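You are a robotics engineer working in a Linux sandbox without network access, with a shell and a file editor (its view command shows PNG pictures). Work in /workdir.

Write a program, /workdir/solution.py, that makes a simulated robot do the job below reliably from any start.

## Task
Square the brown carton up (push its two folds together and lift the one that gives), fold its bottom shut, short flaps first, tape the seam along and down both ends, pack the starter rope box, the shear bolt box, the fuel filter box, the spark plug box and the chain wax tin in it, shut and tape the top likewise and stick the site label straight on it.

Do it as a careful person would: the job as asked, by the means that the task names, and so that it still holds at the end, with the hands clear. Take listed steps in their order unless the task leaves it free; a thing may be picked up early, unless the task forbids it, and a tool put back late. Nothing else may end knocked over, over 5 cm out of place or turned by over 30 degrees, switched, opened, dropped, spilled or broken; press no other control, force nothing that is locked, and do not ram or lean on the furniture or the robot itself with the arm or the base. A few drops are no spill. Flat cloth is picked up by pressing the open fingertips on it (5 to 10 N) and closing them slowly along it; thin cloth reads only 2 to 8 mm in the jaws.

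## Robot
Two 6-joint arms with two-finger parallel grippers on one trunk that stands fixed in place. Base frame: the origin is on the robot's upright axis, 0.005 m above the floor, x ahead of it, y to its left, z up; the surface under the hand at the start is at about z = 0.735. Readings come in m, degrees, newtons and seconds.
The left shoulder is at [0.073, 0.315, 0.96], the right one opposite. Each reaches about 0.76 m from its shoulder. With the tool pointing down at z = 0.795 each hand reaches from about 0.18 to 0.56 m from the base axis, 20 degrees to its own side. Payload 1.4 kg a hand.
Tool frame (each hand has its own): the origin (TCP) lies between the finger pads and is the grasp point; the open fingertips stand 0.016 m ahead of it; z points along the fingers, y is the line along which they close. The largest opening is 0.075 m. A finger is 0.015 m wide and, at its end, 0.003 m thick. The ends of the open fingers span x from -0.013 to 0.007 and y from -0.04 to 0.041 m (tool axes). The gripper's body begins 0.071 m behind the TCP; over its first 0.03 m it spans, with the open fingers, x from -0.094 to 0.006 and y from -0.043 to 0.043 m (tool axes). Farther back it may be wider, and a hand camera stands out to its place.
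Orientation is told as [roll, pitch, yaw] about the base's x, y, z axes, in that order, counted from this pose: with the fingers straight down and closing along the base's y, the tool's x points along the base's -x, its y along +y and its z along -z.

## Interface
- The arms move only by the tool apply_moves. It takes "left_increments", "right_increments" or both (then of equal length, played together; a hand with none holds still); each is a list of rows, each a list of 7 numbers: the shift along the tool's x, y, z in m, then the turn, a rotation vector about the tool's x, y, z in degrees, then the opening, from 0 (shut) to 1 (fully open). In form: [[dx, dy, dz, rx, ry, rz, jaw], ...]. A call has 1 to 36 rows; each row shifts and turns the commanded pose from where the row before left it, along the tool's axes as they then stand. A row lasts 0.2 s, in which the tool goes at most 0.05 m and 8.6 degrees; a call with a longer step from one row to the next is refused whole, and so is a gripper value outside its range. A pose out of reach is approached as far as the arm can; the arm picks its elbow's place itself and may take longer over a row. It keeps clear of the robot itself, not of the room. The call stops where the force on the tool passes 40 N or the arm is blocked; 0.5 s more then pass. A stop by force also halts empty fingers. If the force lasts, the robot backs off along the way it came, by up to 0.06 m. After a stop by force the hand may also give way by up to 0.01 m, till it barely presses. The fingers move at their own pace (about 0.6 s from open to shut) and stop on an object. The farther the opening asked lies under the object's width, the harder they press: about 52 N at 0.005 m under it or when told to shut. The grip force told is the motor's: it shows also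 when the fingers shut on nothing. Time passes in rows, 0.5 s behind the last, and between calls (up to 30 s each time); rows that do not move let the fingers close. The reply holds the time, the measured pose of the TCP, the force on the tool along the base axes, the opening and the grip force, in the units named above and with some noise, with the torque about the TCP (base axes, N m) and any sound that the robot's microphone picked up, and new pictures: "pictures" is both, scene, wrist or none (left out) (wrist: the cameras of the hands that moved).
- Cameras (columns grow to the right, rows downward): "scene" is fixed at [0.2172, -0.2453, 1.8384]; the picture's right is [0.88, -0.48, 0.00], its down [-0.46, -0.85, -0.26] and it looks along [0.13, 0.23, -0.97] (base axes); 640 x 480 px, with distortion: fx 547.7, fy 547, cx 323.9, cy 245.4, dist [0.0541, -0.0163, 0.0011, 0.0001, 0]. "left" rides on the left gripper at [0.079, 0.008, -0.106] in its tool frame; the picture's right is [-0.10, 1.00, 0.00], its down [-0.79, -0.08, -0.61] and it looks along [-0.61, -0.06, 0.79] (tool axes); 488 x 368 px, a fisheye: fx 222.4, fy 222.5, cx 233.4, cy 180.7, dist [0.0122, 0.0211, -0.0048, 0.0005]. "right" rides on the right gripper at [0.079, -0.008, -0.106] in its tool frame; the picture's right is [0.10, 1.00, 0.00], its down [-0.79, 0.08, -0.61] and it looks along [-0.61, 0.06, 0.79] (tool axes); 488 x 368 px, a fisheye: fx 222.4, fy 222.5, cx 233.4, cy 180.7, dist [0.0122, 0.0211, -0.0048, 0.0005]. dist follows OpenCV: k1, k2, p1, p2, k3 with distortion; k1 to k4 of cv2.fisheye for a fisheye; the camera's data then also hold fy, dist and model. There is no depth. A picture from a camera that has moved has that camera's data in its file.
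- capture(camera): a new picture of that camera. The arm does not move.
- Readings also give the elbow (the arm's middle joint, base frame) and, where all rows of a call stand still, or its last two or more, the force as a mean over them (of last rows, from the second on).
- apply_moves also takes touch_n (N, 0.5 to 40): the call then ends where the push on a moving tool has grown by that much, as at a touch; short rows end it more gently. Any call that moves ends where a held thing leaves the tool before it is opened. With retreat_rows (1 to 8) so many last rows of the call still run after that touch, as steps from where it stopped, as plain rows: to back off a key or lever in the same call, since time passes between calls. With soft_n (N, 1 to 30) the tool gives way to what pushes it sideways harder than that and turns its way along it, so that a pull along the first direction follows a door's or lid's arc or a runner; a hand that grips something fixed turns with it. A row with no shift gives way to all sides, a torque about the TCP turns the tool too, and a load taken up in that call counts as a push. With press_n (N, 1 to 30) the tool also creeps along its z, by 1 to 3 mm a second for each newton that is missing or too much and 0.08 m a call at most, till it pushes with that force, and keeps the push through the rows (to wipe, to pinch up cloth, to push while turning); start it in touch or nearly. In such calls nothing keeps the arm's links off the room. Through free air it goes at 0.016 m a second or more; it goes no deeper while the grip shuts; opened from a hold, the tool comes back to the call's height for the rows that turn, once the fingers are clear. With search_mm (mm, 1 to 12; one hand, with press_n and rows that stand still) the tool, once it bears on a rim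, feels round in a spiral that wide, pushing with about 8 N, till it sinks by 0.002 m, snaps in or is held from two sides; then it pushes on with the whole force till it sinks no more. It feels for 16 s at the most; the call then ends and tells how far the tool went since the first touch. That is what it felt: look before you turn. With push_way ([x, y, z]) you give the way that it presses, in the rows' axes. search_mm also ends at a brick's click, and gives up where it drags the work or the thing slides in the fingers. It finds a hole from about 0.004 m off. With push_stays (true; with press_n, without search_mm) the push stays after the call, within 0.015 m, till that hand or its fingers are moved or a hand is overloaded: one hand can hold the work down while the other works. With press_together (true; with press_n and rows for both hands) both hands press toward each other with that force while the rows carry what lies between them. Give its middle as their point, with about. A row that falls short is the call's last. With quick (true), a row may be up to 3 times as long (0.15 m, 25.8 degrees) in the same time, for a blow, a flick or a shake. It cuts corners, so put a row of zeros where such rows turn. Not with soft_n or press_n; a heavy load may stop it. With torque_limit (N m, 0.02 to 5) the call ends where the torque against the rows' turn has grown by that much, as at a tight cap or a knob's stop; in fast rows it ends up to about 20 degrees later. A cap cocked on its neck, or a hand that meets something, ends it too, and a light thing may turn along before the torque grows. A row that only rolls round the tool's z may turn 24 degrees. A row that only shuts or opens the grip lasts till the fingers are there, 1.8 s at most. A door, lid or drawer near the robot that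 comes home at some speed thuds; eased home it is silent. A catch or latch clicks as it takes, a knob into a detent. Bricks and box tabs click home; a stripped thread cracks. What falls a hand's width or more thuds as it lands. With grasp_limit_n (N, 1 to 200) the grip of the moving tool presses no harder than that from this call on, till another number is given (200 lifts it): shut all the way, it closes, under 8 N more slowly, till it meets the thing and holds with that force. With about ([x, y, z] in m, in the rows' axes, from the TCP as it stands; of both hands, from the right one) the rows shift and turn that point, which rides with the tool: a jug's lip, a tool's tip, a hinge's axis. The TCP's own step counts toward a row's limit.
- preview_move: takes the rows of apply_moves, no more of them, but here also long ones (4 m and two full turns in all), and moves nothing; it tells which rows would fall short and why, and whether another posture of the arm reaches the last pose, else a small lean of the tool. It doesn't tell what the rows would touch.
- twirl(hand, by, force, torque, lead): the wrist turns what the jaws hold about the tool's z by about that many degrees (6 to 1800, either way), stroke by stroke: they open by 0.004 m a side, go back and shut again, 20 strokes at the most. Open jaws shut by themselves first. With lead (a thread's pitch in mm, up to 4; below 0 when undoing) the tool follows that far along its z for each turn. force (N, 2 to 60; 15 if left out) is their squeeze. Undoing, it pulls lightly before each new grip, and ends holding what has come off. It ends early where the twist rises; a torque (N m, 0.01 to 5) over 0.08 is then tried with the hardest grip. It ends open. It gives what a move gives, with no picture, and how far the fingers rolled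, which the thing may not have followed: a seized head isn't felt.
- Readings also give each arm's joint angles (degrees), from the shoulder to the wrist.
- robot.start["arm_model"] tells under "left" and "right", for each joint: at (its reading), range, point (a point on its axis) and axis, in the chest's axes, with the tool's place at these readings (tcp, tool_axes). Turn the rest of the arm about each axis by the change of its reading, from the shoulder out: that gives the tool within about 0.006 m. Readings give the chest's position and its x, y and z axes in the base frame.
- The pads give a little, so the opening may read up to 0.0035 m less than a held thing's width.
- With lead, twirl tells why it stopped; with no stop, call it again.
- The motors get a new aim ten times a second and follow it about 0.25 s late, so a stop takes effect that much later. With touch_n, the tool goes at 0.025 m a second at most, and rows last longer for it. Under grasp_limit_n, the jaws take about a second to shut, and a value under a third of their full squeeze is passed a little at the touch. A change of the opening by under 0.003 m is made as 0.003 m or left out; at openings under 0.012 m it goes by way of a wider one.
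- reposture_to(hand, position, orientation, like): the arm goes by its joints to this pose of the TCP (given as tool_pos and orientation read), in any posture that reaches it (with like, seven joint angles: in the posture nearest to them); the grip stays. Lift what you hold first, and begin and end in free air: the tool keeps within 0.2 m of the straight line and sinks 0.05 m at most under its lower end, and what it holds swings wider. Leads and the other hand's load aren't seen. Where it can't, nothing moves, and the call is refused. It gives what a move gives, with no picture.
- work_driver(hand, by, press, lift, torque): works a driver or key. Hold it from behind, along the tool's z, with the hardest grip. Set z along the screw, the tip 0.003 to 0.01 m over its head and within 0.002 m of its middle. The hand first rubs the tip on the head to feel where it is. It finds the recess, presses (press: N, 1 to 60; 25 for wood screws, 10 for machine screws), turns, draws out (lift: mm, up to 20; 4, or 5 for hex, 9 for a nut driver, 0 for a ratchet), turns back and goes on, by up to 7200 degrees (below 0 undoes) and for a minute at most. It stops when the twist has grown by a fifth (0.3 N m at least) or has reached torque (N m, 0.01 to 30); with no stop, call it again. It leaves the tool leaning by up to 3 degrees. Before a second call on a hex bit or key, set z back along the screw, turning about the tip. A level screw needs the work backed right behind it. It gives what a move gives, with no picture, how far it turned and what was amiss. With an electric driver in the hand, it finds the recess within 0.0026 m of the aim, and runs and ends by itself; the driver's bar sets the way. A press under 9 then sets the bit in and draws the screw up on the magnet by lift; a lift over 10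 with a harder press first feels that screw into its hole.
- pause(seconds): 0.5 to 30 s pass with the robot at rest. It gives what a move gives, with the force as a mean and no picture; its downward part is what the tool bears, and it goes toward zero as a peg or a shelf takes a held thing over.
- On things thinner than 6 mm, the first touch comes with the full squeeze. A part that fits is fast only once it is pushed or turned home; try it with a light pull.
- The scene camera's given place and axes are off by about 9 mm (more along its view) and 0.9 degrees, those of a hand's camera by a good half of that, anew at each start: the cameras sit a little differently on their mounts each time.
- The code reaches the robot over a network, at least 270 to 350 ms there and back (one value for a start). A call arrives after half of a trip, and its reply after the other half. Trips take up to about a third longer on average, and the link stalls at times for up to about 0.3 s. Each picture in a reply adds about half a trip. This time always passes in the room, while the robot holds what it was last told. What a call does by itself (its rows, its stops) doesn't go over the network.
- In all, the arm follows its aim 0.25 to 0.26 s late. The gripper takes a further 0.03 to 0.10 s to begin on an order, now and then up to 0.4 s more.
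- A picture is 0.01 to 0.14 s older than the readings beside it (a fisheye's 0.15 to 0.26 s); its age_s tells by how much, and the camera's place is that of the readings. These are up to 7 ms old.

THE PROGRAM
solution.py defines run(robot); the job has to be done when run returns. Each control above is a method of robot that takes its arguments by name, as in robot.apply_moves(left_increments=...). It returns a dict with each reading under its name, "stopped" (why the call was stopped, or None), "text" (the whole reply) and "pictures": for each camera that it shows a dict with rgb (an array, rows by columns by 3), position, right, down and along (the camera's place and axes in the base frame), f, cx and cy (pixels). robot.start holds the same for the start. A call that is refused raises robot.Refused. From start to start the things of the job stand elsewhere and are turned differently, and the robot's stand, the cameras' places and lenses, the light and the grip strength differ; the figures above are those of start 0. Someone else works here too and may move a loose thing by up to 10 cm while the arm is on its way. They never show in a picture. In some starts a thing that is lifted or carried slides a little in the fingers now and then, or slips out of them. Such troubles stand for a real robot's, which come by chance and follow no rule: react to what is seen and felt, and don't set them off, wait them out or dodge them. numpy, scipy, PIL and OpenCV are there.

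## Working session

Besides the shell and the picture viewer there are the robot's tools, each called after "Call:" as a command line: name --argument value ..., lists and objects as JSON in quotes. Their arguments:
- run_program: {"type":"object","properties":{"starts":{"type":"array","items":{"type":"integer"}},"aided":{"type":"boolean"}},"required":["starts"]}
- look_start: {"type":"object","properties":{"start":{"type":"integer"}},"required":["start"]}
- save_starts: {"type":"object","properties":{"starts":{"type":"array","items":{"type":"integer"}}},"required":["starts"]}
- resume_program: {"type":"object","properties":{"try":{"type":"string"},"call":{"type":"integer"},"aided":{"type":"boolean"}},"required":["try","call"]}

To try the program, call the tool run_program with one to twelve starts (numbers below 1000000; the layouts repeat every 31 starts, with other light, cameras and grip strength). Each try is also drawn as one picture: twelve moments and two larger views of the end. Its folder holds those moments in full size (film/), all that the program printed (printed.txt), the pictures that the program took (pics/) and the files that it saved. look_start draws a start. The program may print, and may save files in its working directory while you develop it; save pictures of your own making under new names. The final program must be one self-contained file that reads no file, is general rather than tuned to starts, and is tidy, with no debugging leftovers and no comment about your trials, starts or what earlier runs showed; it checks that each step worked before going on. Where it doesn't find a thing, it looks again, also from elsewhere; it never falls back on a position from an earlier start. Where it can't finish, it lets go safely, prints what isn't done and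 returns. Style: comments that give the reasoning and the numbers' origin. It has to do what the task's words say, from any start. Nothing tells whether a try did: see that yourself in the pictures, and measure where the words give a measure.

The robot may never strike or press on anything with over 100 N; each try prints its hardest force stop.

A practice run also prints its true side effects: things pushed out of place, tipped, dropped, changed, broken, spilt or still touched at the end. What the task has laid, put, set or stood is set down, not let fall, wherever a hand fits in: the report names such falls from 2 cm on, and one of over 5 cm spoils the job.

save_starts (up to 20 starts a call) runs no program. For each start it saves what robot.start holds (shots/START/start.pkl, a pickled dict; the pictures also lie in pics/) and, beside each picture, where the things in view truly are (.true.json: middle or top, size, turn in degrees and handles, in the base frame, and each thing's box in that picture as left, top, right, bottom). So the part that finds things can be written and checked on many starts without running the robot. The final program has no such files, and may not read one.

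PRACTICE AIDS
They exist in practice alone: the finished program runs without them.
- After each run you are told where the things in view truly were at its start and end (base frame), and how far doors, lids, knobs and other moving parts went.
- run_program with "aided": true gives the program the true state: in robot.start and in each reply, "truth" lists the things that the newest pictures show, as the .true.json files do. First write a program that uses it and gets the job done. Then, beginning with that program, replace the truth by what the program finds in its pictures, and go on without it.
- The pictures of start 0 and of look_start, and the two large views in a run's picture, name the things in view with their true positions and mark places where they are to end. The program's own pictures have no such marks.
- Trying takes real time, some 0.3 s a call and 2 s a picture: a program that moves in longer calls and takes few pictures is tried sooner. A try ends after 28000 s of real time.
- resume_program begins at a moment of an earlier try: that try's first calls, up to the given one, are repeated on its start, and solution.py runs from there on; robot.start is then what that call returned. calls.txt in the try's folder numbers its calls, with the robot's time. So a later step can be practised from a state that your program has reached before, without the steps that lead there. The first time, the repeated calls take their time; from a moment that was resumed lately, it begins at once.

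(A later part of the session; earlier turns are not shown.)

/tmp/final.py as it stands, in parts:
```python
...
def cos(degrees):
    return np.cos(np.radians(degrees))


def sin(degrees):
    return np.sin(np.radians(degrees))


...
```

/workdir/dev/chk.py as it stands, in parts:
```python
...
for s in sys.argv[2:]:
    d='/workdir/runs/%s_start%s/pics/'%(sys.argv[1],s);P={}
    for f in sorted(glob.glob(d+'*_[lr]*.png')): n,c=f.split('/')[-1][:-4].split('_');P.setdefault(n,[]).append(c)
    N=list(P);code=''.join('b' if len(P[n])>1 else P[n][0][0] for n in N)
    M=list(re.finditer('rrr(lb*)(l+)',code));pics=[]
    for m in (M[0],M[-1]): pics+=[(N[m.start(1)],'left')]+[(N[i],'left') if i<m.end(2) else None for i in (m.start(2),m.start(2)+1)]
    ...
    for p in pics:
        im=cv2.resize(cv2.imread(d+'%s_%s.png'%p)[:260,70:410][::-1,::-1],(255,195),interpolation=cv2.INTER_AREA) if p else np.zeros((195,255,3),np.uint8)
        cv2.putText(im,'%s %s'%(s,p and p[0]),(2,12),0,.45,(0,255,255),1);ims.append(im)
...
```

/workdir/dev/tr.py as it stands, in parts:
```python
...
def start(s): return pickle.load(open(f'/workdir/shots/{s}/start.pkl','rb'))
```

View /workdir/v/b.png

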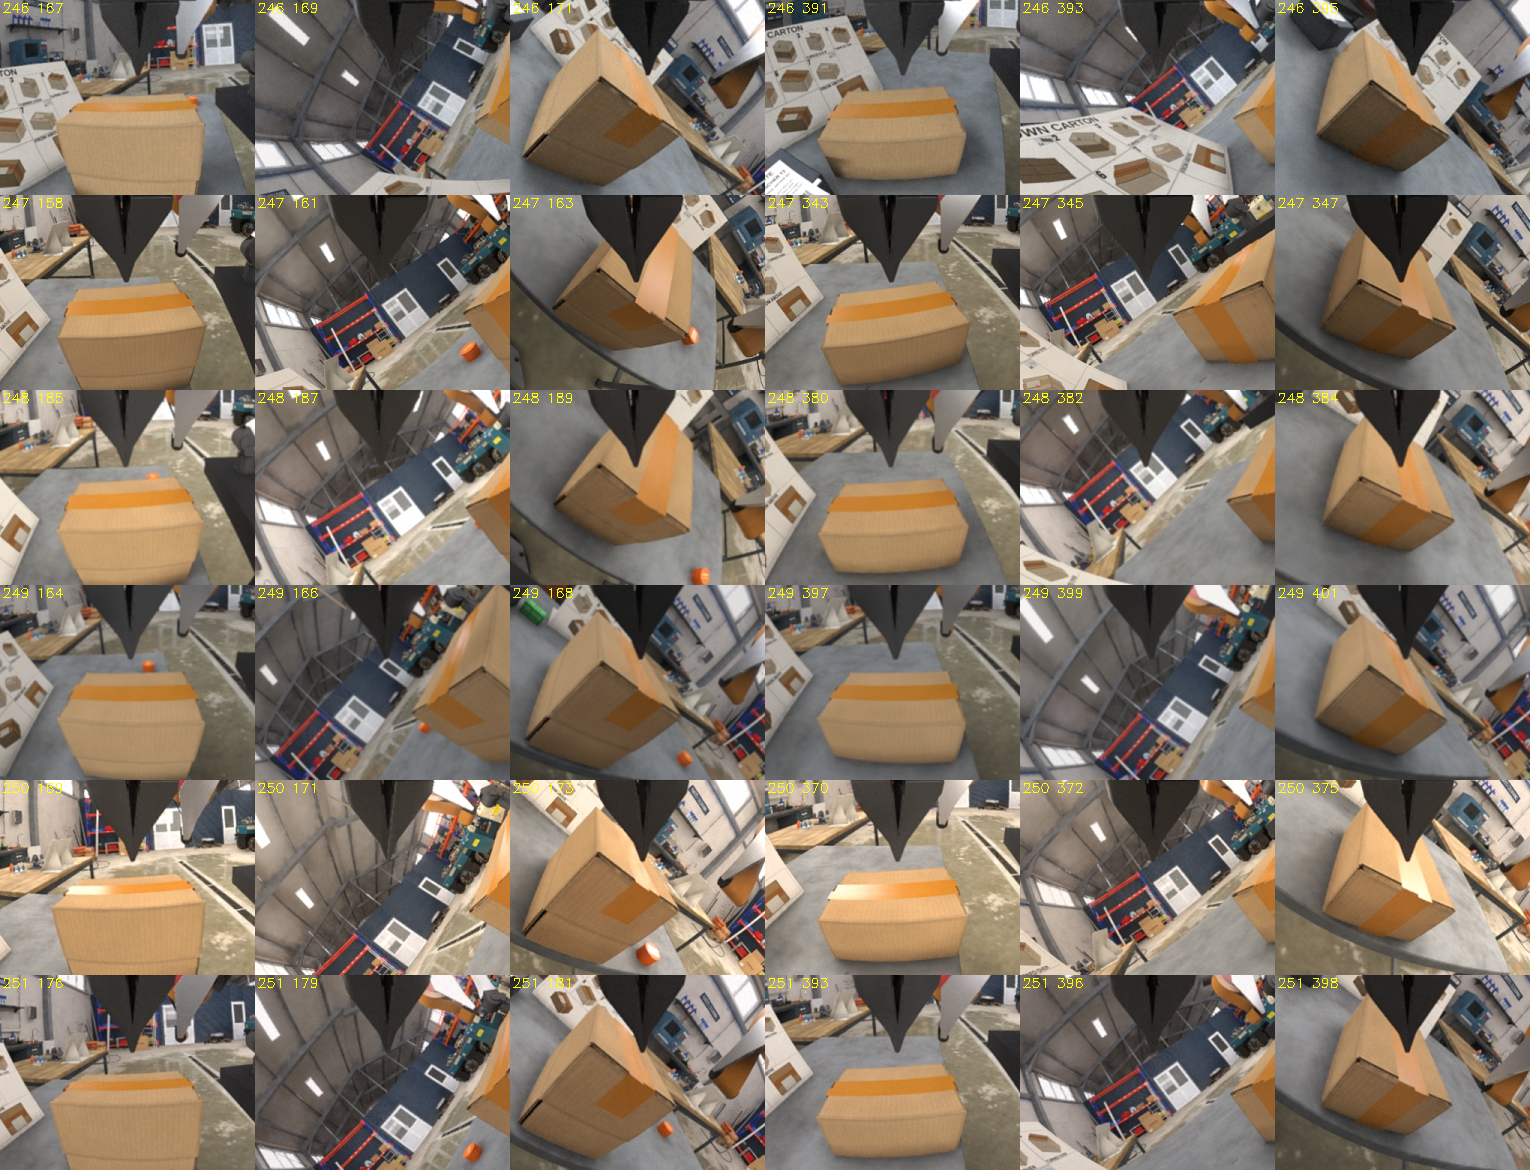

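View /workdir/v/a.png

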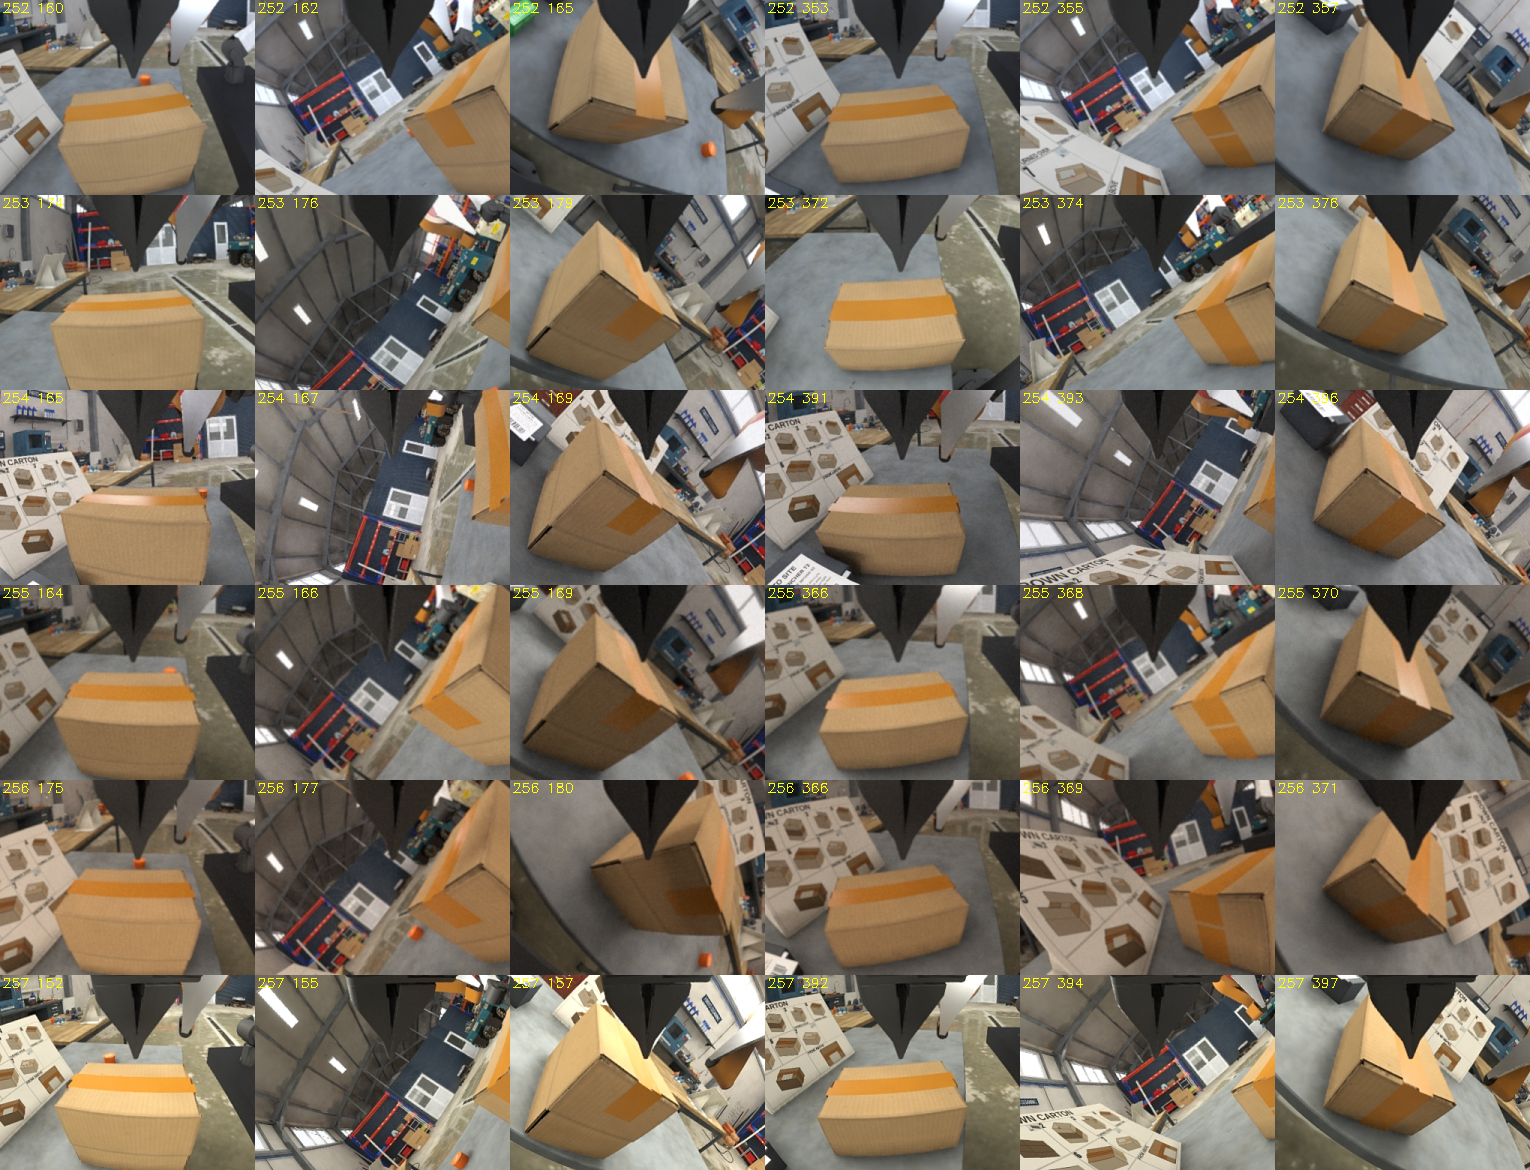

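```bash
cd /workdir && cat > dev/chk2.py <<'E'
# chk2.py RUN start... : far tabs (bottom, top), contents, label -> v/a.png
import sys,glob,re,cv2,numpy as np
rows=[]
for s in sys.argv[2:]:
    d='/workdir/runs/%s_start%s/pics/'%(sys.argv[1],s);P={}
    for f in sorted(glob.glob(d+'*_[lr]*.png')): n,c=f.split('/')[-1][:-4].split('_');P.setdefault(n,[]).append(c)
    N=list(P);code=''.join('b' if len(P[n])>1 else P[n][0][0] for n in N)
    M=list(re.finditer('rrr(lb*)(l+)',code));ims=[]
    def get(i,c,rows,cols):
        im=cv2.resize(cv2.imread(d+'%s_%s.png'%(N[i],c))[rows,cols][::-1,::-1],(190,190),interpolation=cv2.INTER_AREA)
        cv2.putText(im,'%s %s'%(s,N[i]),(2,12),0,.45,(0,255,255),1);ims.append(im)
    for m in (M[0],M[-1]): get(m.start(2),'left',slice(0,230),slice(0,230))
    k=[m for m in re.finditer('brrb',code[:M[-1].start()])]
    get(k[-1].start()+2 if k else 0,'right',slice(0,300),slice(90,390))
    get(len(N)-1,'right',slice(0,280),slice(100,380))
    rows.append(np.hstack(ims))
rows+=[rows[0]*0]*(len(rows)%2)
cv2.imwrite('/workdir/v/a.png',np.vstack([np.hstack(rows[i:i+2]) for i in range(0,len(rows),2)]))
E
python3 dev/chk2.py 186 246 247 248 249 250 251 252 253 254 255 256 257
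```

```text
(no output)
```

View /workdir/v/a.png

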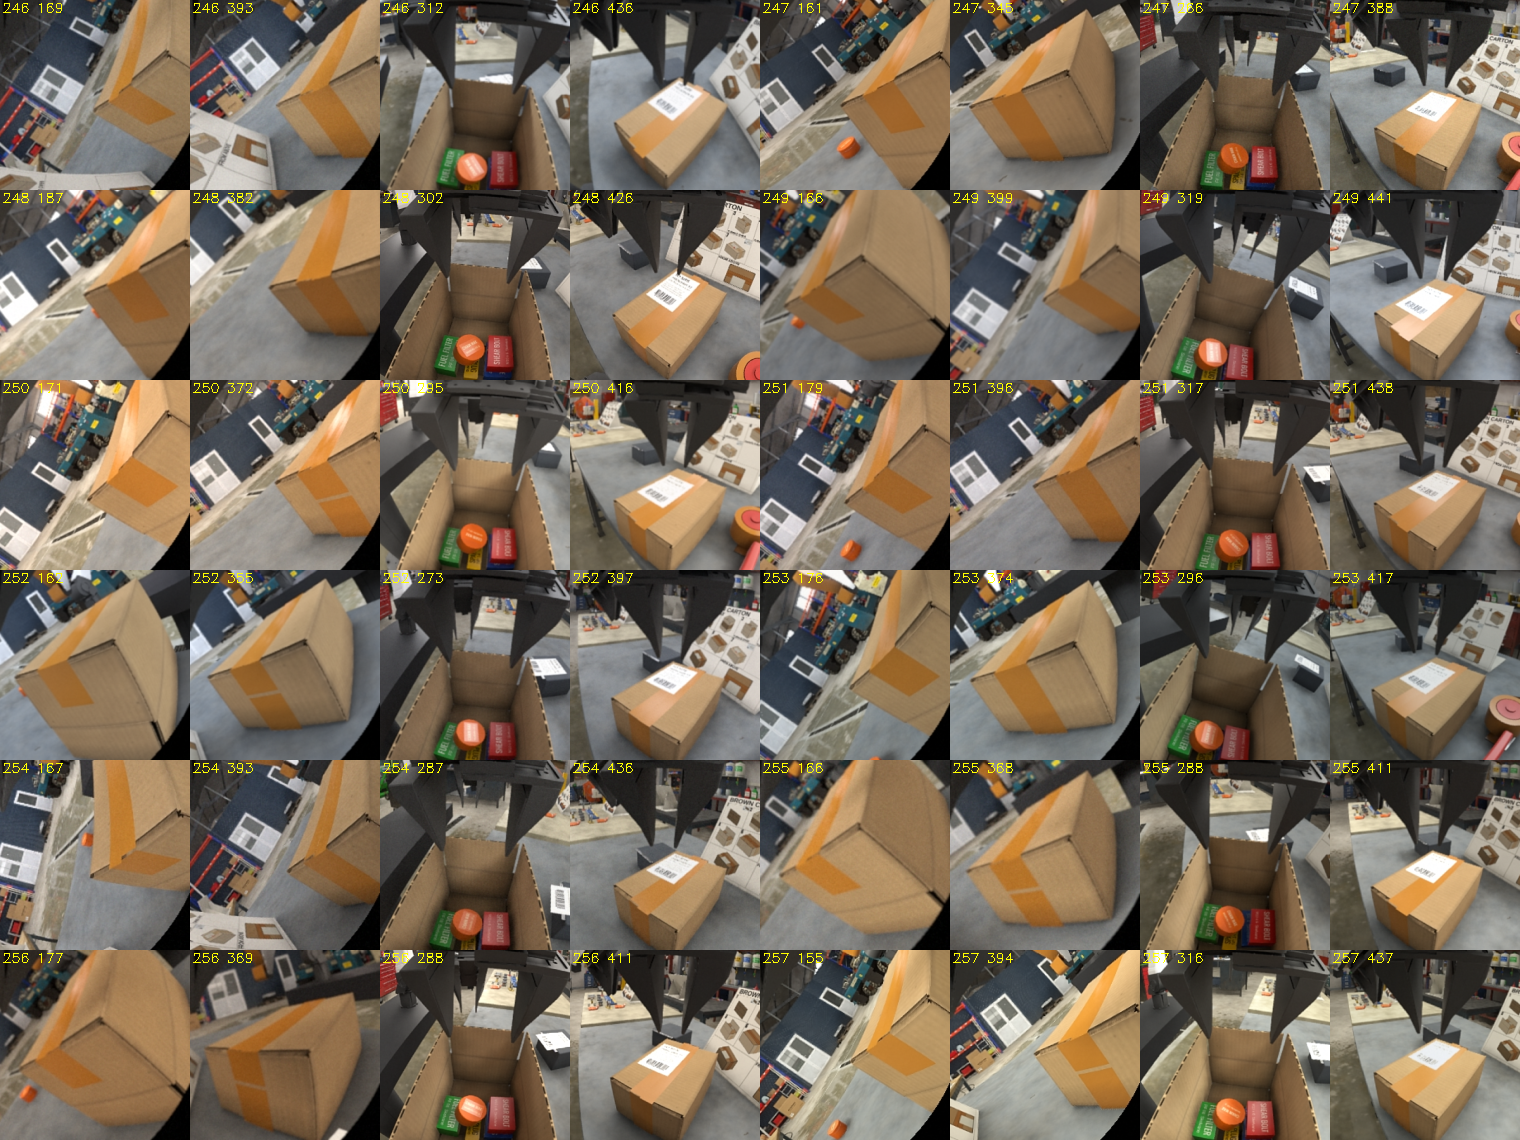

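```bash
cd /workdir && ls runs/186_start254/pics | grep png | sed 's/_left.png/l/; s/_right.png/r/' | tr '\n' ' ' | tail -c 260; python3 - <<'E'
import cv2,numpy as np,glob
def g(s,n,c,r,k): return cv2.resize(cv2.imread('/workdir/runs/186_start%d/pics/%03d_%s.png'%(s,n,c))[::-1,::-1][r[0]:r[1],r[2]:r[3]],(500,500),interpolation=cv2.INTER_CUBIC)
L=sorted(int(f.split('/')[-1][:3]) for f in glob.glob('/workdir/runs/186_start254/pics/3[3-7]*_left.png'));print(L)
R=set(int(f.split('/')[-1][:3]) for f in glob.glob('/workdir/runs/186_start254/pics/*_right.png'));n=[x for x in L if x not in R][0]
cv2.imwrite('/workdir/v/a.png',np.hstack([g(254,167,'left',(160,330,318,488),3),g(254,n,'left',(100,368,110,378),3),g(256,369,'left',(130,368,60,298),3)]))
E
sed -n 1,22p src/m_packing.py
```

```text
289r 295l 295r 297l 297r 302l 302r 304l 304r 310l 310r 313l 313r 318l 318r 320l 320r 327l 327r 329l 329r 335l 335r 337r 343l 343r 344r 346r 355r 365l 369l 369r 370r 372r 381r 391l 393l 396l 400r 402l 404l 405l 412l 414r 417l 417r 426l 426r 429l 429r 436l 436r [335, 343, 365, 369]


# ---------------------------------------------------------------- packing

# The short flaps sweep both ends of the carton, so everything goes lengthwise into its middle: the
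# bolts on the rope at the far wall, the filter at the near wall, the plug between, the tin on top.
# For each: its place across the carton, the height of its foot, and the lean that keeps the wedge of
# the fingers off what is beside them. A leaning box is set on one edge and settles as the jaws open.
SLOTS = {"starter rope box": (0.044, 0, 22), "shear bolt box": (0.049, 0.024, 21),
         "fuel filter box": (-0.051, 0, -22), "spark plug box": (-0.006, 0, 5),
         "chain wax tin": (-0.015, 0.038, -5)}
FLOOR = 1.5 * CARD  # one layer of flaps in the middle, two at the ends


def packing_paths(spot, load):
    """Down through the middle of the carton, and over to the thing's place only near the end.
    High up, the wrist cannot point straight down; between the flaps it must, so a thing that was
    grasped aslant lands on one end and swivels level between the pads. A light push
    overcomes the rubbing of the flaps."""
    good = load.thing
    across, foot, most = SLOTS[good.name]
    swivel = np.clip(np.degrees(np.arcsin(-load.seat[0, 2])) - 3, 0, 33)
```

View /workdir/v/a.png

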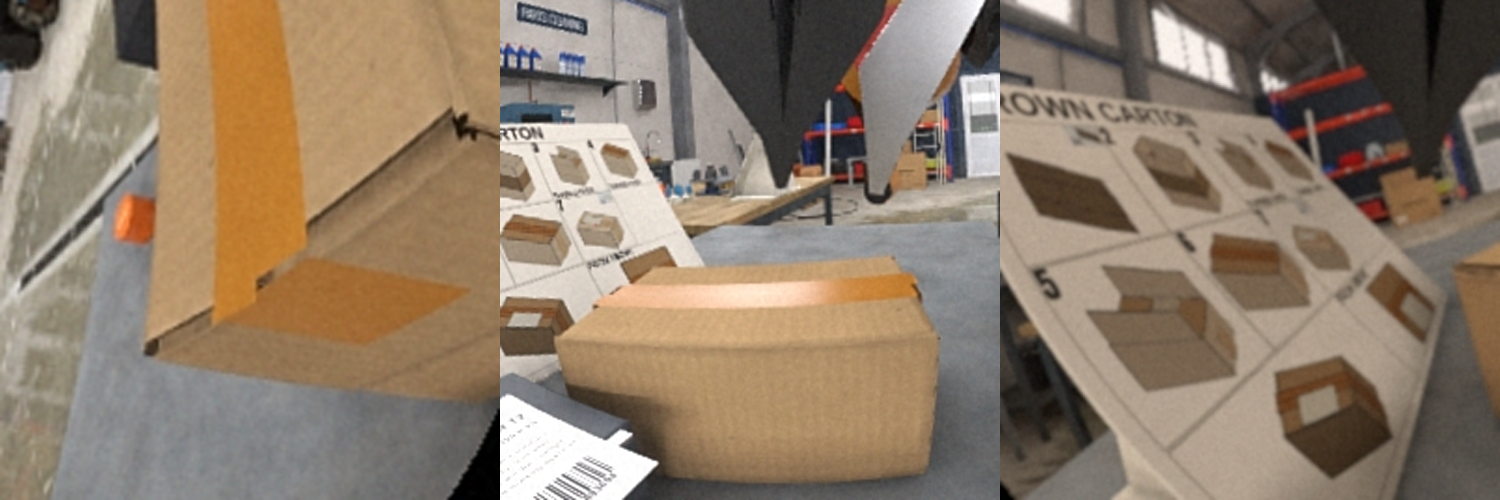

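```bash
cd /workdir && python3 - <<'E'
import numpy as np
D={246:(.42,.031,15,.468,-.004,-75),247:(.474,-.09,-153,.464,.023,-64),248:(.42,.027,14,.466,-.009,-75),249:(.52,-.154,-170,.501,-.05,-80),250:(.488,-.064,-160,.459,.038,-71),251:(.457,-.146,-167,.473,-.033,-76),252:(.411,.033,20,.462,.002,-70),253:(.414,.09,21,.444,.051,-69),254:(.455,-.088,2,.487,-.133,-88),255:(.419,.008,16,.468,-.027,-74),256:(.413,.05,26,.449,.014,-64),257:(.43,.004,14,.477,-.032,-76)}
for s,(x,y,a,lx,ly,la) in D.items():
    r=np.radians(a);c=np.array([x,y])+.0765*np.array([np.sin(r),-np.cos(r)]);r=np.radians((a+90)%180-90);d=np.array([lx,ly])-c
    print(s,int(1e3*d@[np.cos(r),np.sin(r)]),int(1e3*d@[-np.sin(r),np.cos(r)]),(la-a+45)%90-45,end=' | ')
E
echo; sed -n 31,200p src/n_label.py; grep -n "^LABEL_HALF\|^AMPLE\|^MOVE_COST\|^LONG" src/*.py; sed -n '/^def rate/,/^def choose_path/p' src/*.py
```

```text
246 37 30 0 | 247 42 28 -1 | 248 35 30 1 | 249 0 29 0 | 250 7 29 -1 | 251 41 30 1 | 252 37 29 0 | 253 14 29 0 | 254 30 30 0 | 255 37 29 0 | 256 16 28 0 | 257 36 30 0 | 

def dabbing_paths(place, spots):
    """Two fingertips press on each of some spots."""
    for yaw, pitch in itertools.product((80, 65, 95, 50), (30, 40, 50)):
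        def at(x, y, z, force=0):
            return pressing(place, [x, y, z], yaw, pitch, force, 0.019)
        yield abs(yaw - 80) / 5000 + (pitch - 30) / 5000, [
            at(*spots[0], 0.05),
            *(at(*spot, *how) for spot in spots for how in ((0.012, 0), (0, 0), (0, 6), (0, 6), (0, 0), (0.012, 0))),
            at(*spots[-1], 0.05)]


def label_grips(bench, blocks):
    return [(cost + AMPLE - min(spare, AMPLE), grip) for cost, grip in LABEL_GRIPS
            for spare in [room(bench.left, peeling_path(bench.label, grip), blocks, Load())] if spare > 0]


def label_needs(bench, height, places=LABEL_PLACES[:1]):
    grips = label_grips(bench, bench.obstacles(bench.label, bench.carton, *bench.loose))
    return [Need(bench.left, [(cost + extra, laying_path(shift(z=height) @ place, grip))
                              for cost, grip in grips for extra, place in places]),
            Need(bench.right, list(dabbing_paths(shift(z=height), [(0.08, 0.05)])))]


def lay_label(bench):
    """The right hand holds the label's middle down while the left one comes off its glue."""
    left, right = bench.arms
    carton, label = bench.carton, bench.label

    def best_hold(place, grip):
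        blocks, lay = bench.obstacles(carton), laying_path(ahead(carton.top) @ place, grip)
        spare, beside = room(left, lay, blocks, Load()), swept_by(left, lay[4:5], Load())
        return rate(dabbing_paths(ahead(carton.top) @ place, [(0.038, 0), (0.002, 0)]), lambda path: min(
            spare, room(right, path, blocks), 3 * room(right, path[:9], beside)) if spare > 0 else spare)

    def best_place(grip):
        return rate(LABEL_PLACES, lambda place: best_hold(place, grip).room)

    if bench.label_place is not None:
        return
    if not left.load.blocks:
        bench.loose = []  # the gun is back in its place
        bring(bench, LENGTHWISE, label_needs(bench, carton.top[2, 3], LABEL_PLACES[:6:2]))
        grip = choose(label_grips(bench, bench.obstacles(label)), lambda grip: best_place(grip).room, "take the label")
        from_afar = bench.views_of(label.pose[:3, 3], [left], 0.28)
        bench.find(label, from_afar)
        bench.reach_for(label, lambda: {left: peeling_path(label, grip)})
        label.refit(from_afar + bench.look([left]))  # from here alone it is seen almost edge on
        path = peeling_path(label, grip)
        bench.move({left: path[:3]}, speed=0.05)
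        for aim in path[3:]:
            with contextlib.suppress(Failed):  # once a finger is on its glue, there is no way back
                bench.move({left: [aim]}, speed=0.04, grasp_limit_n=20)
            LOG('  peel', STATE(bench, [left]))
        if coloured(bench.look([left]), "white", apply(label.pose, sheet(0, 0.05, -0.03, 0.03))) > 0.5:
            raise Failed("the label is still on the feeder")
        hanging = [block(0, 0.1, -0.04, 0.04, -0.01, 0.01, inv(grip) @ turn(Y, HANG))]
        left.load = Load(seat=inv(grip), blocks=hanging, balls=balls_on(hanging))
        LOG('  label grip', [k for k, (_, each) in enumerate(LABEL_GRIPS) if each is grip], best_place(grip)[1])
    grip = inv(left.load.seat)
    place = needed(best_place(grip).option, "lay the label")
    hold = carried(inv(ahead(carton.top)), best_hold(place, grip).option)
    bench.find(carton, bench.views_of(carton.top[:3, 3], [right], 0.33, 15))
    lay = bench.reach_for(carton, lambda: {left: laying_path(ahead(carton.top) @ place, grip)})[left]
    hold = carried(ahead(carton.top), hold)
    bench.move({left: lay[:5]}, speed=0.05)
    left.load, bench.label_place = Load(), place
    try:
        bench.travel({right: hold[0]})
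        bench.move({right: hold[:11]}, speed=0.05)
    finally:
        bench.move({left: lay[5:]}, speed=0.04)
    bench.move({right: hold[11:]}, speed=0.05)


def see_label(bench):
    """Find the label on the carton's top; returns how far it is askew."""
    carton = bench.carton
    views = bench.views_of(carton.top[:3, 3], bench.arms, 0.33)
    bench.find(carton, views)
    found = fit(views, lambda v: {"white": apply(ahead(carton.top) @ bench.label_place @ placed(*v), LABEL_SHEET)},
                [0, 0, 0, 0], [0.02, 0.02, 0.005, 10], FROM_AFAR)
    LOG('  label', found[:3], G.truth.get('site label', {}).get('yaw'), TRUE()[-28:])
    if found.match < 0.4:
        raise Failed("the label is not to be seen on the carton")
    bench.label_place = bench.label_place @ placed(*found.values * [1, 1, 0, 1])
    return abs(yaw_of(bench.label_place))


def press_label(bench):
    see_label(bench)
    spots = list(itertools.product((-0.038, 0, 0.038), (0, -0.024, 0.024)))
    bench.move(bench.reach_for_carton(lambda arm: dabbing_paths(ahead(bench.carton.top) @ bench.label_place, spots),
                                      "press the label on", [bench.right]), speed=0.05)
    if (askew := see_label(bench)) > 5:
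        print(f"The label is {askew:.0f} degrees askew.")
src/d_shapes.py:115:LONG, SHORT, HEIGHT, FLAP, CARD = 0.22, 0.15, 0.101, 0.075, 0.004
src/d_shapes.py:168:LABEL_HALF = np.array([0.057, 0.038])
src/g_bench.py:7:AMPLE = 0.015  # more clearance than this is no better: a hand gets within about 5 mm of its aim
src/j_spots.py:10:MOVE_COST = 0.01  # so much more room is worth moving the carton for
def rate(options, room_for):
    """Of (cost, option) pairs, the one with the most room beyond its cost."""
    chosen = Choice(-1.0, -1.0, None)
    for cost, option in sorted(options, key=lambda pair: pair[0]):
        if AMPLE - cost <= chosen.score:
            break
        spare = min(room_for(option), AMPLE)
        if spare > 0 and spare - cost > chosen.score:
            chosen = Choice(spare - cost, spare, option)
    return chosen


def needed(option, what):
    if option is None:
        raise Failed(f"there is no room to {what}")
    return option


def choose(options, room_for, what):
    return needed(rate(options, room_for).option, what)


def best_path(arm, options, blocks, load=None):
    return rate(options, lambda path: room(arm, path, blocks, load)).option


def best_room(arm, options, blocks, load=None):
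    return rate(options, lambda path: room(arm, path, blocks, load)).room


def choose_path(arm, options, blocks, what):
```

```bash
cd /workdir && cat src/j_spots.py
```

```text
# ---------------------------------------------------------------- moving the carton

# Each piece of work wants the carton at a spot of its own: with its long side pointing away from
# the robot, or across. A need is an arm's choice of paths for that work, in the carton's frame.
LENGTHWISE, CROSSWISE = 0, -90
Need = namedtuple("Need", "arm options load", defaults=(Load(),))
ENOUGH = 0.008  # clearance that covers a hand's usual miss
MOVE_COST = 0.01  # so much more room is worth moving the carton for


def turned_to(pose, yaw, period=180):
    """Of the poses that differ by half turns, or by quarter turns, the one nearest to a yaw."""
    return pose @ turn(Z, period * round((yaw - yaw_of(pose)) / period))


def ahead(pose):
    return turned_to(pose, 0, 90)


def options_at(spot, need):
    return [(cost, carried(spot, path)) for cost, path in need.options]


def room_at(spot, needs, blocks):
    spare = AMPLE
    for need in needs:
        if spare > 0:
            spare = min(spare, best_room(need.arm, options_at(spot, need), blocks, need.load))
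    return spare


def score_at(spot, need, blocks):
    """The room for a need, less what the path costs that gives it."""
    return rate(options_at(spot, need), lambda path: room(need.arm, path, blocks)).score


def with_later(spare, spot, later, blocks):
    """Needs that could be met elsewhere count only once there is enough room for the others."""
    return min(spare, max(room_at(spot, later, blocks), 0) + ENOUGH) if spare > ENOUGH else spare


def make_way(bench, keep_out, spot=np.eye(4), needs=(), things=None):
    """Put aside the loose things that lie in some blocks or leave no room for some needs."""
    staying = bench.fixtures()
    swept = [each for need in needs for each in swept_by(
        need.arm, best_path(need.arm, options_at(spot, need), staying, need.load) or [], need.load)]
    least = min(room_at(spot, needs, staying), ENOUGH)
    for thing in bench.loose if things is None else things:
        if thing.pose is None:
            continue
        if (distance_to(keep_out, balls_on(thing.blocks())) < ENOUGH
                or room_at(spot, needs, staying + thing.blocks()) < least):
            LOG('  park', thing.name)
            persist(put, bench, thing, parking_places(bench, thing, keep_out + swept))
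        staying += thing.blocks()


def hull(carton, pose, margin):
    at, half = block(*carton.boxes[0], pose)
    return at, half + margin


def standing_room(bench, carton, poses, keep_free=(), overhang=0.02):
    """The room round the carton at each of some poses; it may overhang the table by a little."""
    around = moved(np.array(poses), balls_on([block(*carton.boxes[0])]))
    return np.minimum(distance_to([*bench.fixtures(), *keep_free], around) - 0.005,
                      bench.on_table(around).min(1) + overhang)


def spots_for(bench, carton, yaw, keep_free=()):
    """Where the carton can stand. A spot costs more the farther off and the tighter it is, and for
    each loose thing that lies there."""
    spots = np.array([placed(x, y, 0, yaw + turned) for x in np.arange(0.28, 0.57, 0.02)
                      for y in np.arange(-0.3, 0.31, 0.025) for turned in range(-36, 37, 6)])
    spare = standing_room(bench, carton, spots, keep_free)
    spots, spare = spots[spare > 0.005], spare[spare > 0.005]
    costs = (np.maximum(AMPLE - spare, 0) + norm((spots - carton.pose)[:, :3, 3]) / 60
             + np.abs(wrap(yaw_of(spots) - yaw)) / 3e4)
    for thing in bench.loose:
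        if thing.pose is not None:
            apart = distance_to([hull(carton, np.eye(4), 0.05)], moved(inv(spots), balls_on(thing.blocks())))
            costs += (0.004 if thing is bench.gun else 0.002) * (apart < 0)
    return list(zip(costs, spots))


def pinch_flap(bench, arm, path, grip):
    """Go to a path's second aim and shut the jaws on a flap there. Returns the rest of the path."""
    bench.move({arm: path[:2]}, speed=0.08)
    DBG('astride')
    bench.shut(arm, grip)
    DBG('pinched')
    if not 0.001 < arm.gap < path[1].gap - 0.025:
        bench.move({arm: [path[1]] * 3 + path[:1]}, speed=0.08)
        raise Failed("the fingers missed the flap")
    return path[2:]


def rolling(carton, goal, angles, shares):
    """The carton's frames as it is tipped over its far lower edge and drawn part way to a goal."""
    start = ahead(carton.pose)
    far = apply(inv(start) @ carton.pose, carton.faces)[..., 0].max()
    edges = start @ shift(far), goal @ shift(-carton.body[2, 3])
    return np.array([between(*edges, share) @ turn(Y, angle) @ shift(-far) for angle, share in zip(angles, shares)])


def raising_paths(carton, goal, arm):
    """A hand pinches the lying carton's upper flap and swings it up. It cannot come in level, so
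    its jaws grip lightly, and close as the flap turns in line with them. Until then it presses the
    lower edge on the table, or the carton would whip round and out of the jaws."""
    rim = shift(-HEIGHT / 2 - FLAP, -SHORT / 2 * cos(carton.corner), 2 * carton.body[2, 3] - CARD / 2)
    angles = np.array([0, 0, 0, 0, 10, 20, 32, 45, 57, 68, 79, 90, 90, 90, 90, 90, 90])
    gaps = np.array([1, 1, *[0] * 11, 1, 1, 1, 1])
    for dip, in_line in ((20, 20), (32, 20), (44, 20), (55, 32)):
        askew = dip * np.maximum(1 - angles / in_line, 0)
        across = 0.026 * sin(askew) / cos(askew)  # how much of the opening the flap takes up
        rolled = rolling(carton, goal, angles, np.interp(angles, [in_line, 75], [0, 1])) @ rim
        presses = rolled[:, :3, :3] @ [2, 0, -2.3] * ((angles > 0) & (angles <= in_line))[:, None]
        rolled[0] = rolled[0] @ shift(-0.04)
        rolled[2:-5, 2, 3] += 0.004
        rolled[-1, 2, 3] += 0.055
        frames = rolled @ turn(Y, askew - 90) @ np.array([shift(width / 2) for width in across])
        for pitch, along in itertools.product((25, 40, 10, 50), (0, 0.035, -0.035)):
            yield (dip - 20) / 4000 + abs(pitch - 25) / 1e4 + abs(along) / 20, list(map(
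                Aim, frames @ hand([0, along, -0.026], -90 * arm.side, pitch), gaps * (across + 0.037), presses))


def pinching_needs(bench, carton, frame):
    """How either hand begins to raise the lying carton, told in some frame."""
    return [Need(arm, [(cost, carried(inv(frame), path[:7]))
                       for cost, path in raising_paths(carton, ahead(carton.pose), arm)]) for arm in bench.arms]


def astride(hinge, arm, place, push, pitch, lean, gap):
    """Open jaws that push inward and down with the outer pad; the fingers' shells would slip."""
    return touching(hinge, place * [1, arm.side, 1], turn(X, -arm.side * lean) @ hand(0 * Z, 0, pitch),
                    [0.006, arm.side * gap / 2, TIP], [0, -arm.side * push[0], -push[1]], gap)


def clasping_paths(frames, arm, width=SHORT):
    """Both hands hold the carton between their outer pads, just under its upper edges, and take the
    point between them through some frames. Under a squeeze of 9 N the soft wrists would buckle."""
    # How far the pads are out and up from where they hold, and the squeeze.
    closing = [(0.012, 0.06, 0), (0.012, 0, 0), (0, 0, 0)]
    stages = [*((frames[0], *stage) for stage in closing), *((frame, 0, 0, 5) for frame in frames),
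              *((frames[-1], *stage) for stage in closing[::-1])]
    for pitch, lean in itertools.product((15, 28, 3, 40), (48, 57)):
        yield abs(pitch - 15) / 1e4 + (lean - 48) / 3000, [
            astride(frame, arm, np.array([0, width / 2 + CARD + out, up]), (squeeze, -0.1 * squeeze),
                    pitch, lean, OPENING) for frame, out, up, squeeze in stages]


def tipping_paths(carton, goal, arm):
    """Lifted by its near upper corner, the standing carton swings under that by its own weight.
    It is then let down over the edge that is lowest."""
    corner = np.array([-LONG / 2 - CARD + 0.022, 0, carton.top[2, 3] + CARD - 0.022])
    start, edge = ahead(carton.pose) @ shift(*corner), goal @ shift(-carton.body[2, 3])
    return clasping_paths([start, start, *(
        edge @ shift(*apply(turn(Y, angle), corner - (LONG / 2 + CARD) * X) + lift * Z)
        for angle, lift in ((54, 0.004), (63, 0.002), (72, 0), (81, 0), (90, -0.002), (90, -0.002)))], arm)


def tipping_needs(bench, carton, goal=None):
    """What each hand has to do to tip the carton, about where it is or toward a goal."""
    paths_for = tipping_paths if carton.stands else raising_paths
    return [Need(arm, list(paths_for(carton, ahead(carton.pose if goal is None else goal), arm)))
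            for arm in bench.arms]


def tip_over(bench, yaw, later=()):
    """Roll the carton a quarter turn away from the robot: both hands lay it down, one raises it."""
    carton, blocks = bench.carton, bench.fixtures()
    tipped = carton.tipped(ahead(carton.pose))
    raising = tipping_needs(bench, tipped.at(np.eye(4)))

    def needs_for(spot, arms):
        return [need for need in tipping_needs(bench, carton, spot) if need.arm in arms]

    def room_for(plan):
        spare = room_at(np.eye(4), needs_for(*plan), blocks)
        if spare > 0 and carton.stands:
            return min(spare, max(room_at(plan[0], [need], blocks) for need in raising))
        return with_later(spare, plan[0], later, blocks)

    teams = [(0, bench.arms)] if carton.stands else [
        (AMPLE - score, [need.arm]) for need in pinching_needs(bench, carton, np.eye(4))
        for score in [score_at(np.eye(4), need, blocks)] if score > -0.002]
    spots = [(cost + abs(change[5]) / 1e4, spot) for cost, spot in spots_for(bench, tipped, yaw)
             for change in [change_of(ahead(carton.pose), ahead(spot))]
             if norm(change[:2]) < 0.16 and abs(change[5]) < 25]
    plans = [(cost + extra, (spot, arms)) for cost, spot in spots for extra, arms in teams]
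    plan = rate(plans, room_for).option
    if not plan and not carton.stands:
        make_raisable(bench)
    spot, arms = needed(plan, "tip the carton")
    LOG('  tip', spot[:2, 3], int(yaw_of(spot)), [arm.name for arm in arms], room_for((spot, arms)))
    make_way(bench, [hull(carton, carton.pose, 0), hull(tipped, spot, 0.025)], needs=needs_for(spot, arms))
    paths = bench.reach_for_carton(lambda arm: needs_for(spot, [arm])[0].options, "tip the carton", arms)
    if not carton.stands:
        paths = {arm: pinch_flap(bench, arm, path, 10) for arm, path in paths.items()}
    try:
        bench.move(paths, speed=0.07)
    except Failed as trouble:
        print(f"While tipping the carton, {trouble}.")
        recover(bench)
    if bench.recognise(carton.tipped(ahead(spot)), carton.at(carton.pose)) > 0:
        raise Failed("the carton did not tip over")


def way_to(bench, goal):
    """Poses that lead the standing carton to a goal, if need be in a bow round what is fixed."""
    carton, shares = bench.carton, np.linspace(0, 1, 9)
    straight = [between(carton.pose, goal, share) for share in shares]
    ways = [(np.hypot(x, y) / 20, [shift(x * sin(180 * share), y * sin(180 * share)) @ pose
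                                   for share, pose in zip(shares, straight)])
            for x, y in itertools.product((0, -0.025, 0.025, -0.05, 0.05), repeat=2)]
    return rate(ways, lambda way: standing_room(bench, carton, way[1:], overhang=0.07).min() + 0.005).option


def turning_paths(tops, sides):
    """A hand pinches an upright long flap and takes the carton's top through some poses."""
    for side, along, back, pitch in itertools.product(sides, (0, 0.03, -0.03), (0, 180), (25, 10, 40)):
        grasp = hand([along, side * (SHORT + CARD) / 2, 0.04], back, pitch)
        first, last = tops[0] @ grasp, tops[-1] @ grasp
        yield abs(along) / 20 + abs(pitch - 25) / 1e4, [
            Aim(shift(z=0.09) @ first, 0.04), Aim(first, 0.04),
            *(Aim(shift(z=0.004) @ top @ grasp, 0) for top in tops),
            Aim(last, 0), *[Aim(last, 0.04)] * 3, Aim(shift(z=0.08) @ last, 0.04)]


def drag_toward(bench, goal, sides):
    """Take the standing carton by a long flap, as far toward a goal as one grasp will go."""
    carton = bench.carton
    ways = list(filter(None, (way_to(bench, goal @ turn(Z, half)) for half in (0, 180))))

    def best(blocks):
        options = [(cost + abs(change_of(way[0], way[-1])[5]) / 1e4 + extra, (arm, path, way[:count]))
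                   for way in ways for count, extra in ((9, 0), (7, 0.01), (5, 0.011), (3, 0.02))
                   for cost, path in turning_paths([pose @ shift(z=carton.top[2, 3])
                                                    for pose in [carton.pose, *way[1:count]]], sides)
                   for arm in bench.free_arms()]
        return choose(options, lambda option: room(*option[:2], blocks), "turn the carton")

    arm, path, way = best(bench.fixtures())
    ways = [way]
    make_way(bench, [hull(carton, pose, 0.01) for pose in way[1:]] + [hull(carton, goal, 0.02)])
    (arm, path), = bench.reach_for(carton, lambda: dict([best(bench.obstacles(carton))[:2]])).items()
    rest = pinch_flap(bench, arm, path, 30)
    try:
        bench.move({arm: rest}, speed=0.08)
    finally:
        carton.pose = upright(arm.pose @ inv(path[1].pose) @ carton.pose)
    bench.find(carton, bench.look())


def carrying_paths(carton, poses, arm):
    """By its upper edges, however it rests; an open tube may lean to one side."""
    middle = shift(0, -carton.is_tube * SHORT / 2 * cos(carton.corner),
                   carton.top[2, 3] - 0.014 if carton.stands else 2 * carton.body[2, 3] - 0.018)
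    return clasping_paths([ahead(pose) @ middle for pose in poses], arm, LONG if carton.is_tube else SHORT)


def lift_to(bench, goal):
    """With no upright long flap to take it by, both hands carry the carton."""
    carton = bench.carton
    way = needed(way_to(bench, turned_to(goal, yaw_of(carton.pose))), "carry the carton")
    make_way(bench, [hull(carton, pose, 0.015) for pose in way[1:]])
    bench.move(bench.reach_for_carton(lambda arm: carrying_paths(carton, [carton.pose, *way[1:]], arm),
                                      "carry the carton"), speed=0.06)
    carton.pose = way[-1]
    bench.find(carton, bench.look())


def make_raisable(bench):
    """Carry the lying carton to where a hand can raise it. Turned far, it would slip from the pads."""
    carton, blocks = bench.carton, bench.fixtures()
    askew = inv(ahead(carton.pose)) @ carton.pose
    raising = tipping_needs(bench, carton.at(askew))

    def room_for(pose):
        spare = min(best_room(arm, carrying_paths(carton, [pose], arm), blocks) for arm in bench.arms)
        return min(spare, max(score_at(ahead(pose), need, blocks) for need in raising)) if spare > 0 else spare

    spots = [(cost + abs(change_of(carton.pose, spot)[5]) / 3000, spot)
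             for cost, spot in spots_for(bench, carton, yaw_of(askew))]
    lift_to(bench, choose(spots, room_for, "raise the carton"))


def bring(bench, yaw, needs, later=(), keep_free=(), at_cost=1.0):
    """Get the standing carton to a spot that suits some needs, and if it can later ones too.
    It takes up blocks that are to be kept free only at some cost."""
    carton, blocks = bench.carton, bench.fixtures()
    terms = (0, keep_free), (at_cost, ())

    def room_for(spot, least=0.0):
        spare = room_at(spot, needs, blocks)
        return with_later(spare, spot, later, blocks) if spare > least else 0.0

    for moves in range(6):
        here = turned_to(carton.pose, yaw)
        # A spot that the carton has all but reached, and that still will not do, is too tight.
        spots = [(cost + extra + MOVE_COST * (1 + moves / 2 + moves * about_the_same(here, spot)), spot)
                 for extra, free in terms for cost, spot in spots_for(bench, carton, yaw, free)]
        if abs(wrap(yaw_of(here) - yaw)) < 42:
            spots += [(extra, here) for extra, free in terms if standing_room(bench, carton, [here], free)[0] > -0.005]
        # At first it is worth any cost to have room for the 5 mm by which a spot may be missed.
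        spot = rate(spots, lambda spot: room_for(spot, 0.005 / (1 + moves))).option
        if spot is None:
            spot = choose(spots, room_for, "work at the carton")
        LOG('  spot', spot[:2, 3], int(yaw_of(spot)), room_for(spot), 'here' if spot is here else '')
        if spot is here:
            return make_way(bench, [], here, needs)
        for thing in filter(None, [arm.load.thing for arm in bench.arms]):
            put(bench, thing, parking_places(bench, thing, [hull(carton, spot, 0.03)]))
        sides = [side for side in (1, -1) if carton.flaps[1 + side] < 25]
        if sides:
            drag_toward(bench, spot, sides)
        else:
            lift_to(bench, spot)
    raise Failed("the carton does not get to where the hands can work at it")
```

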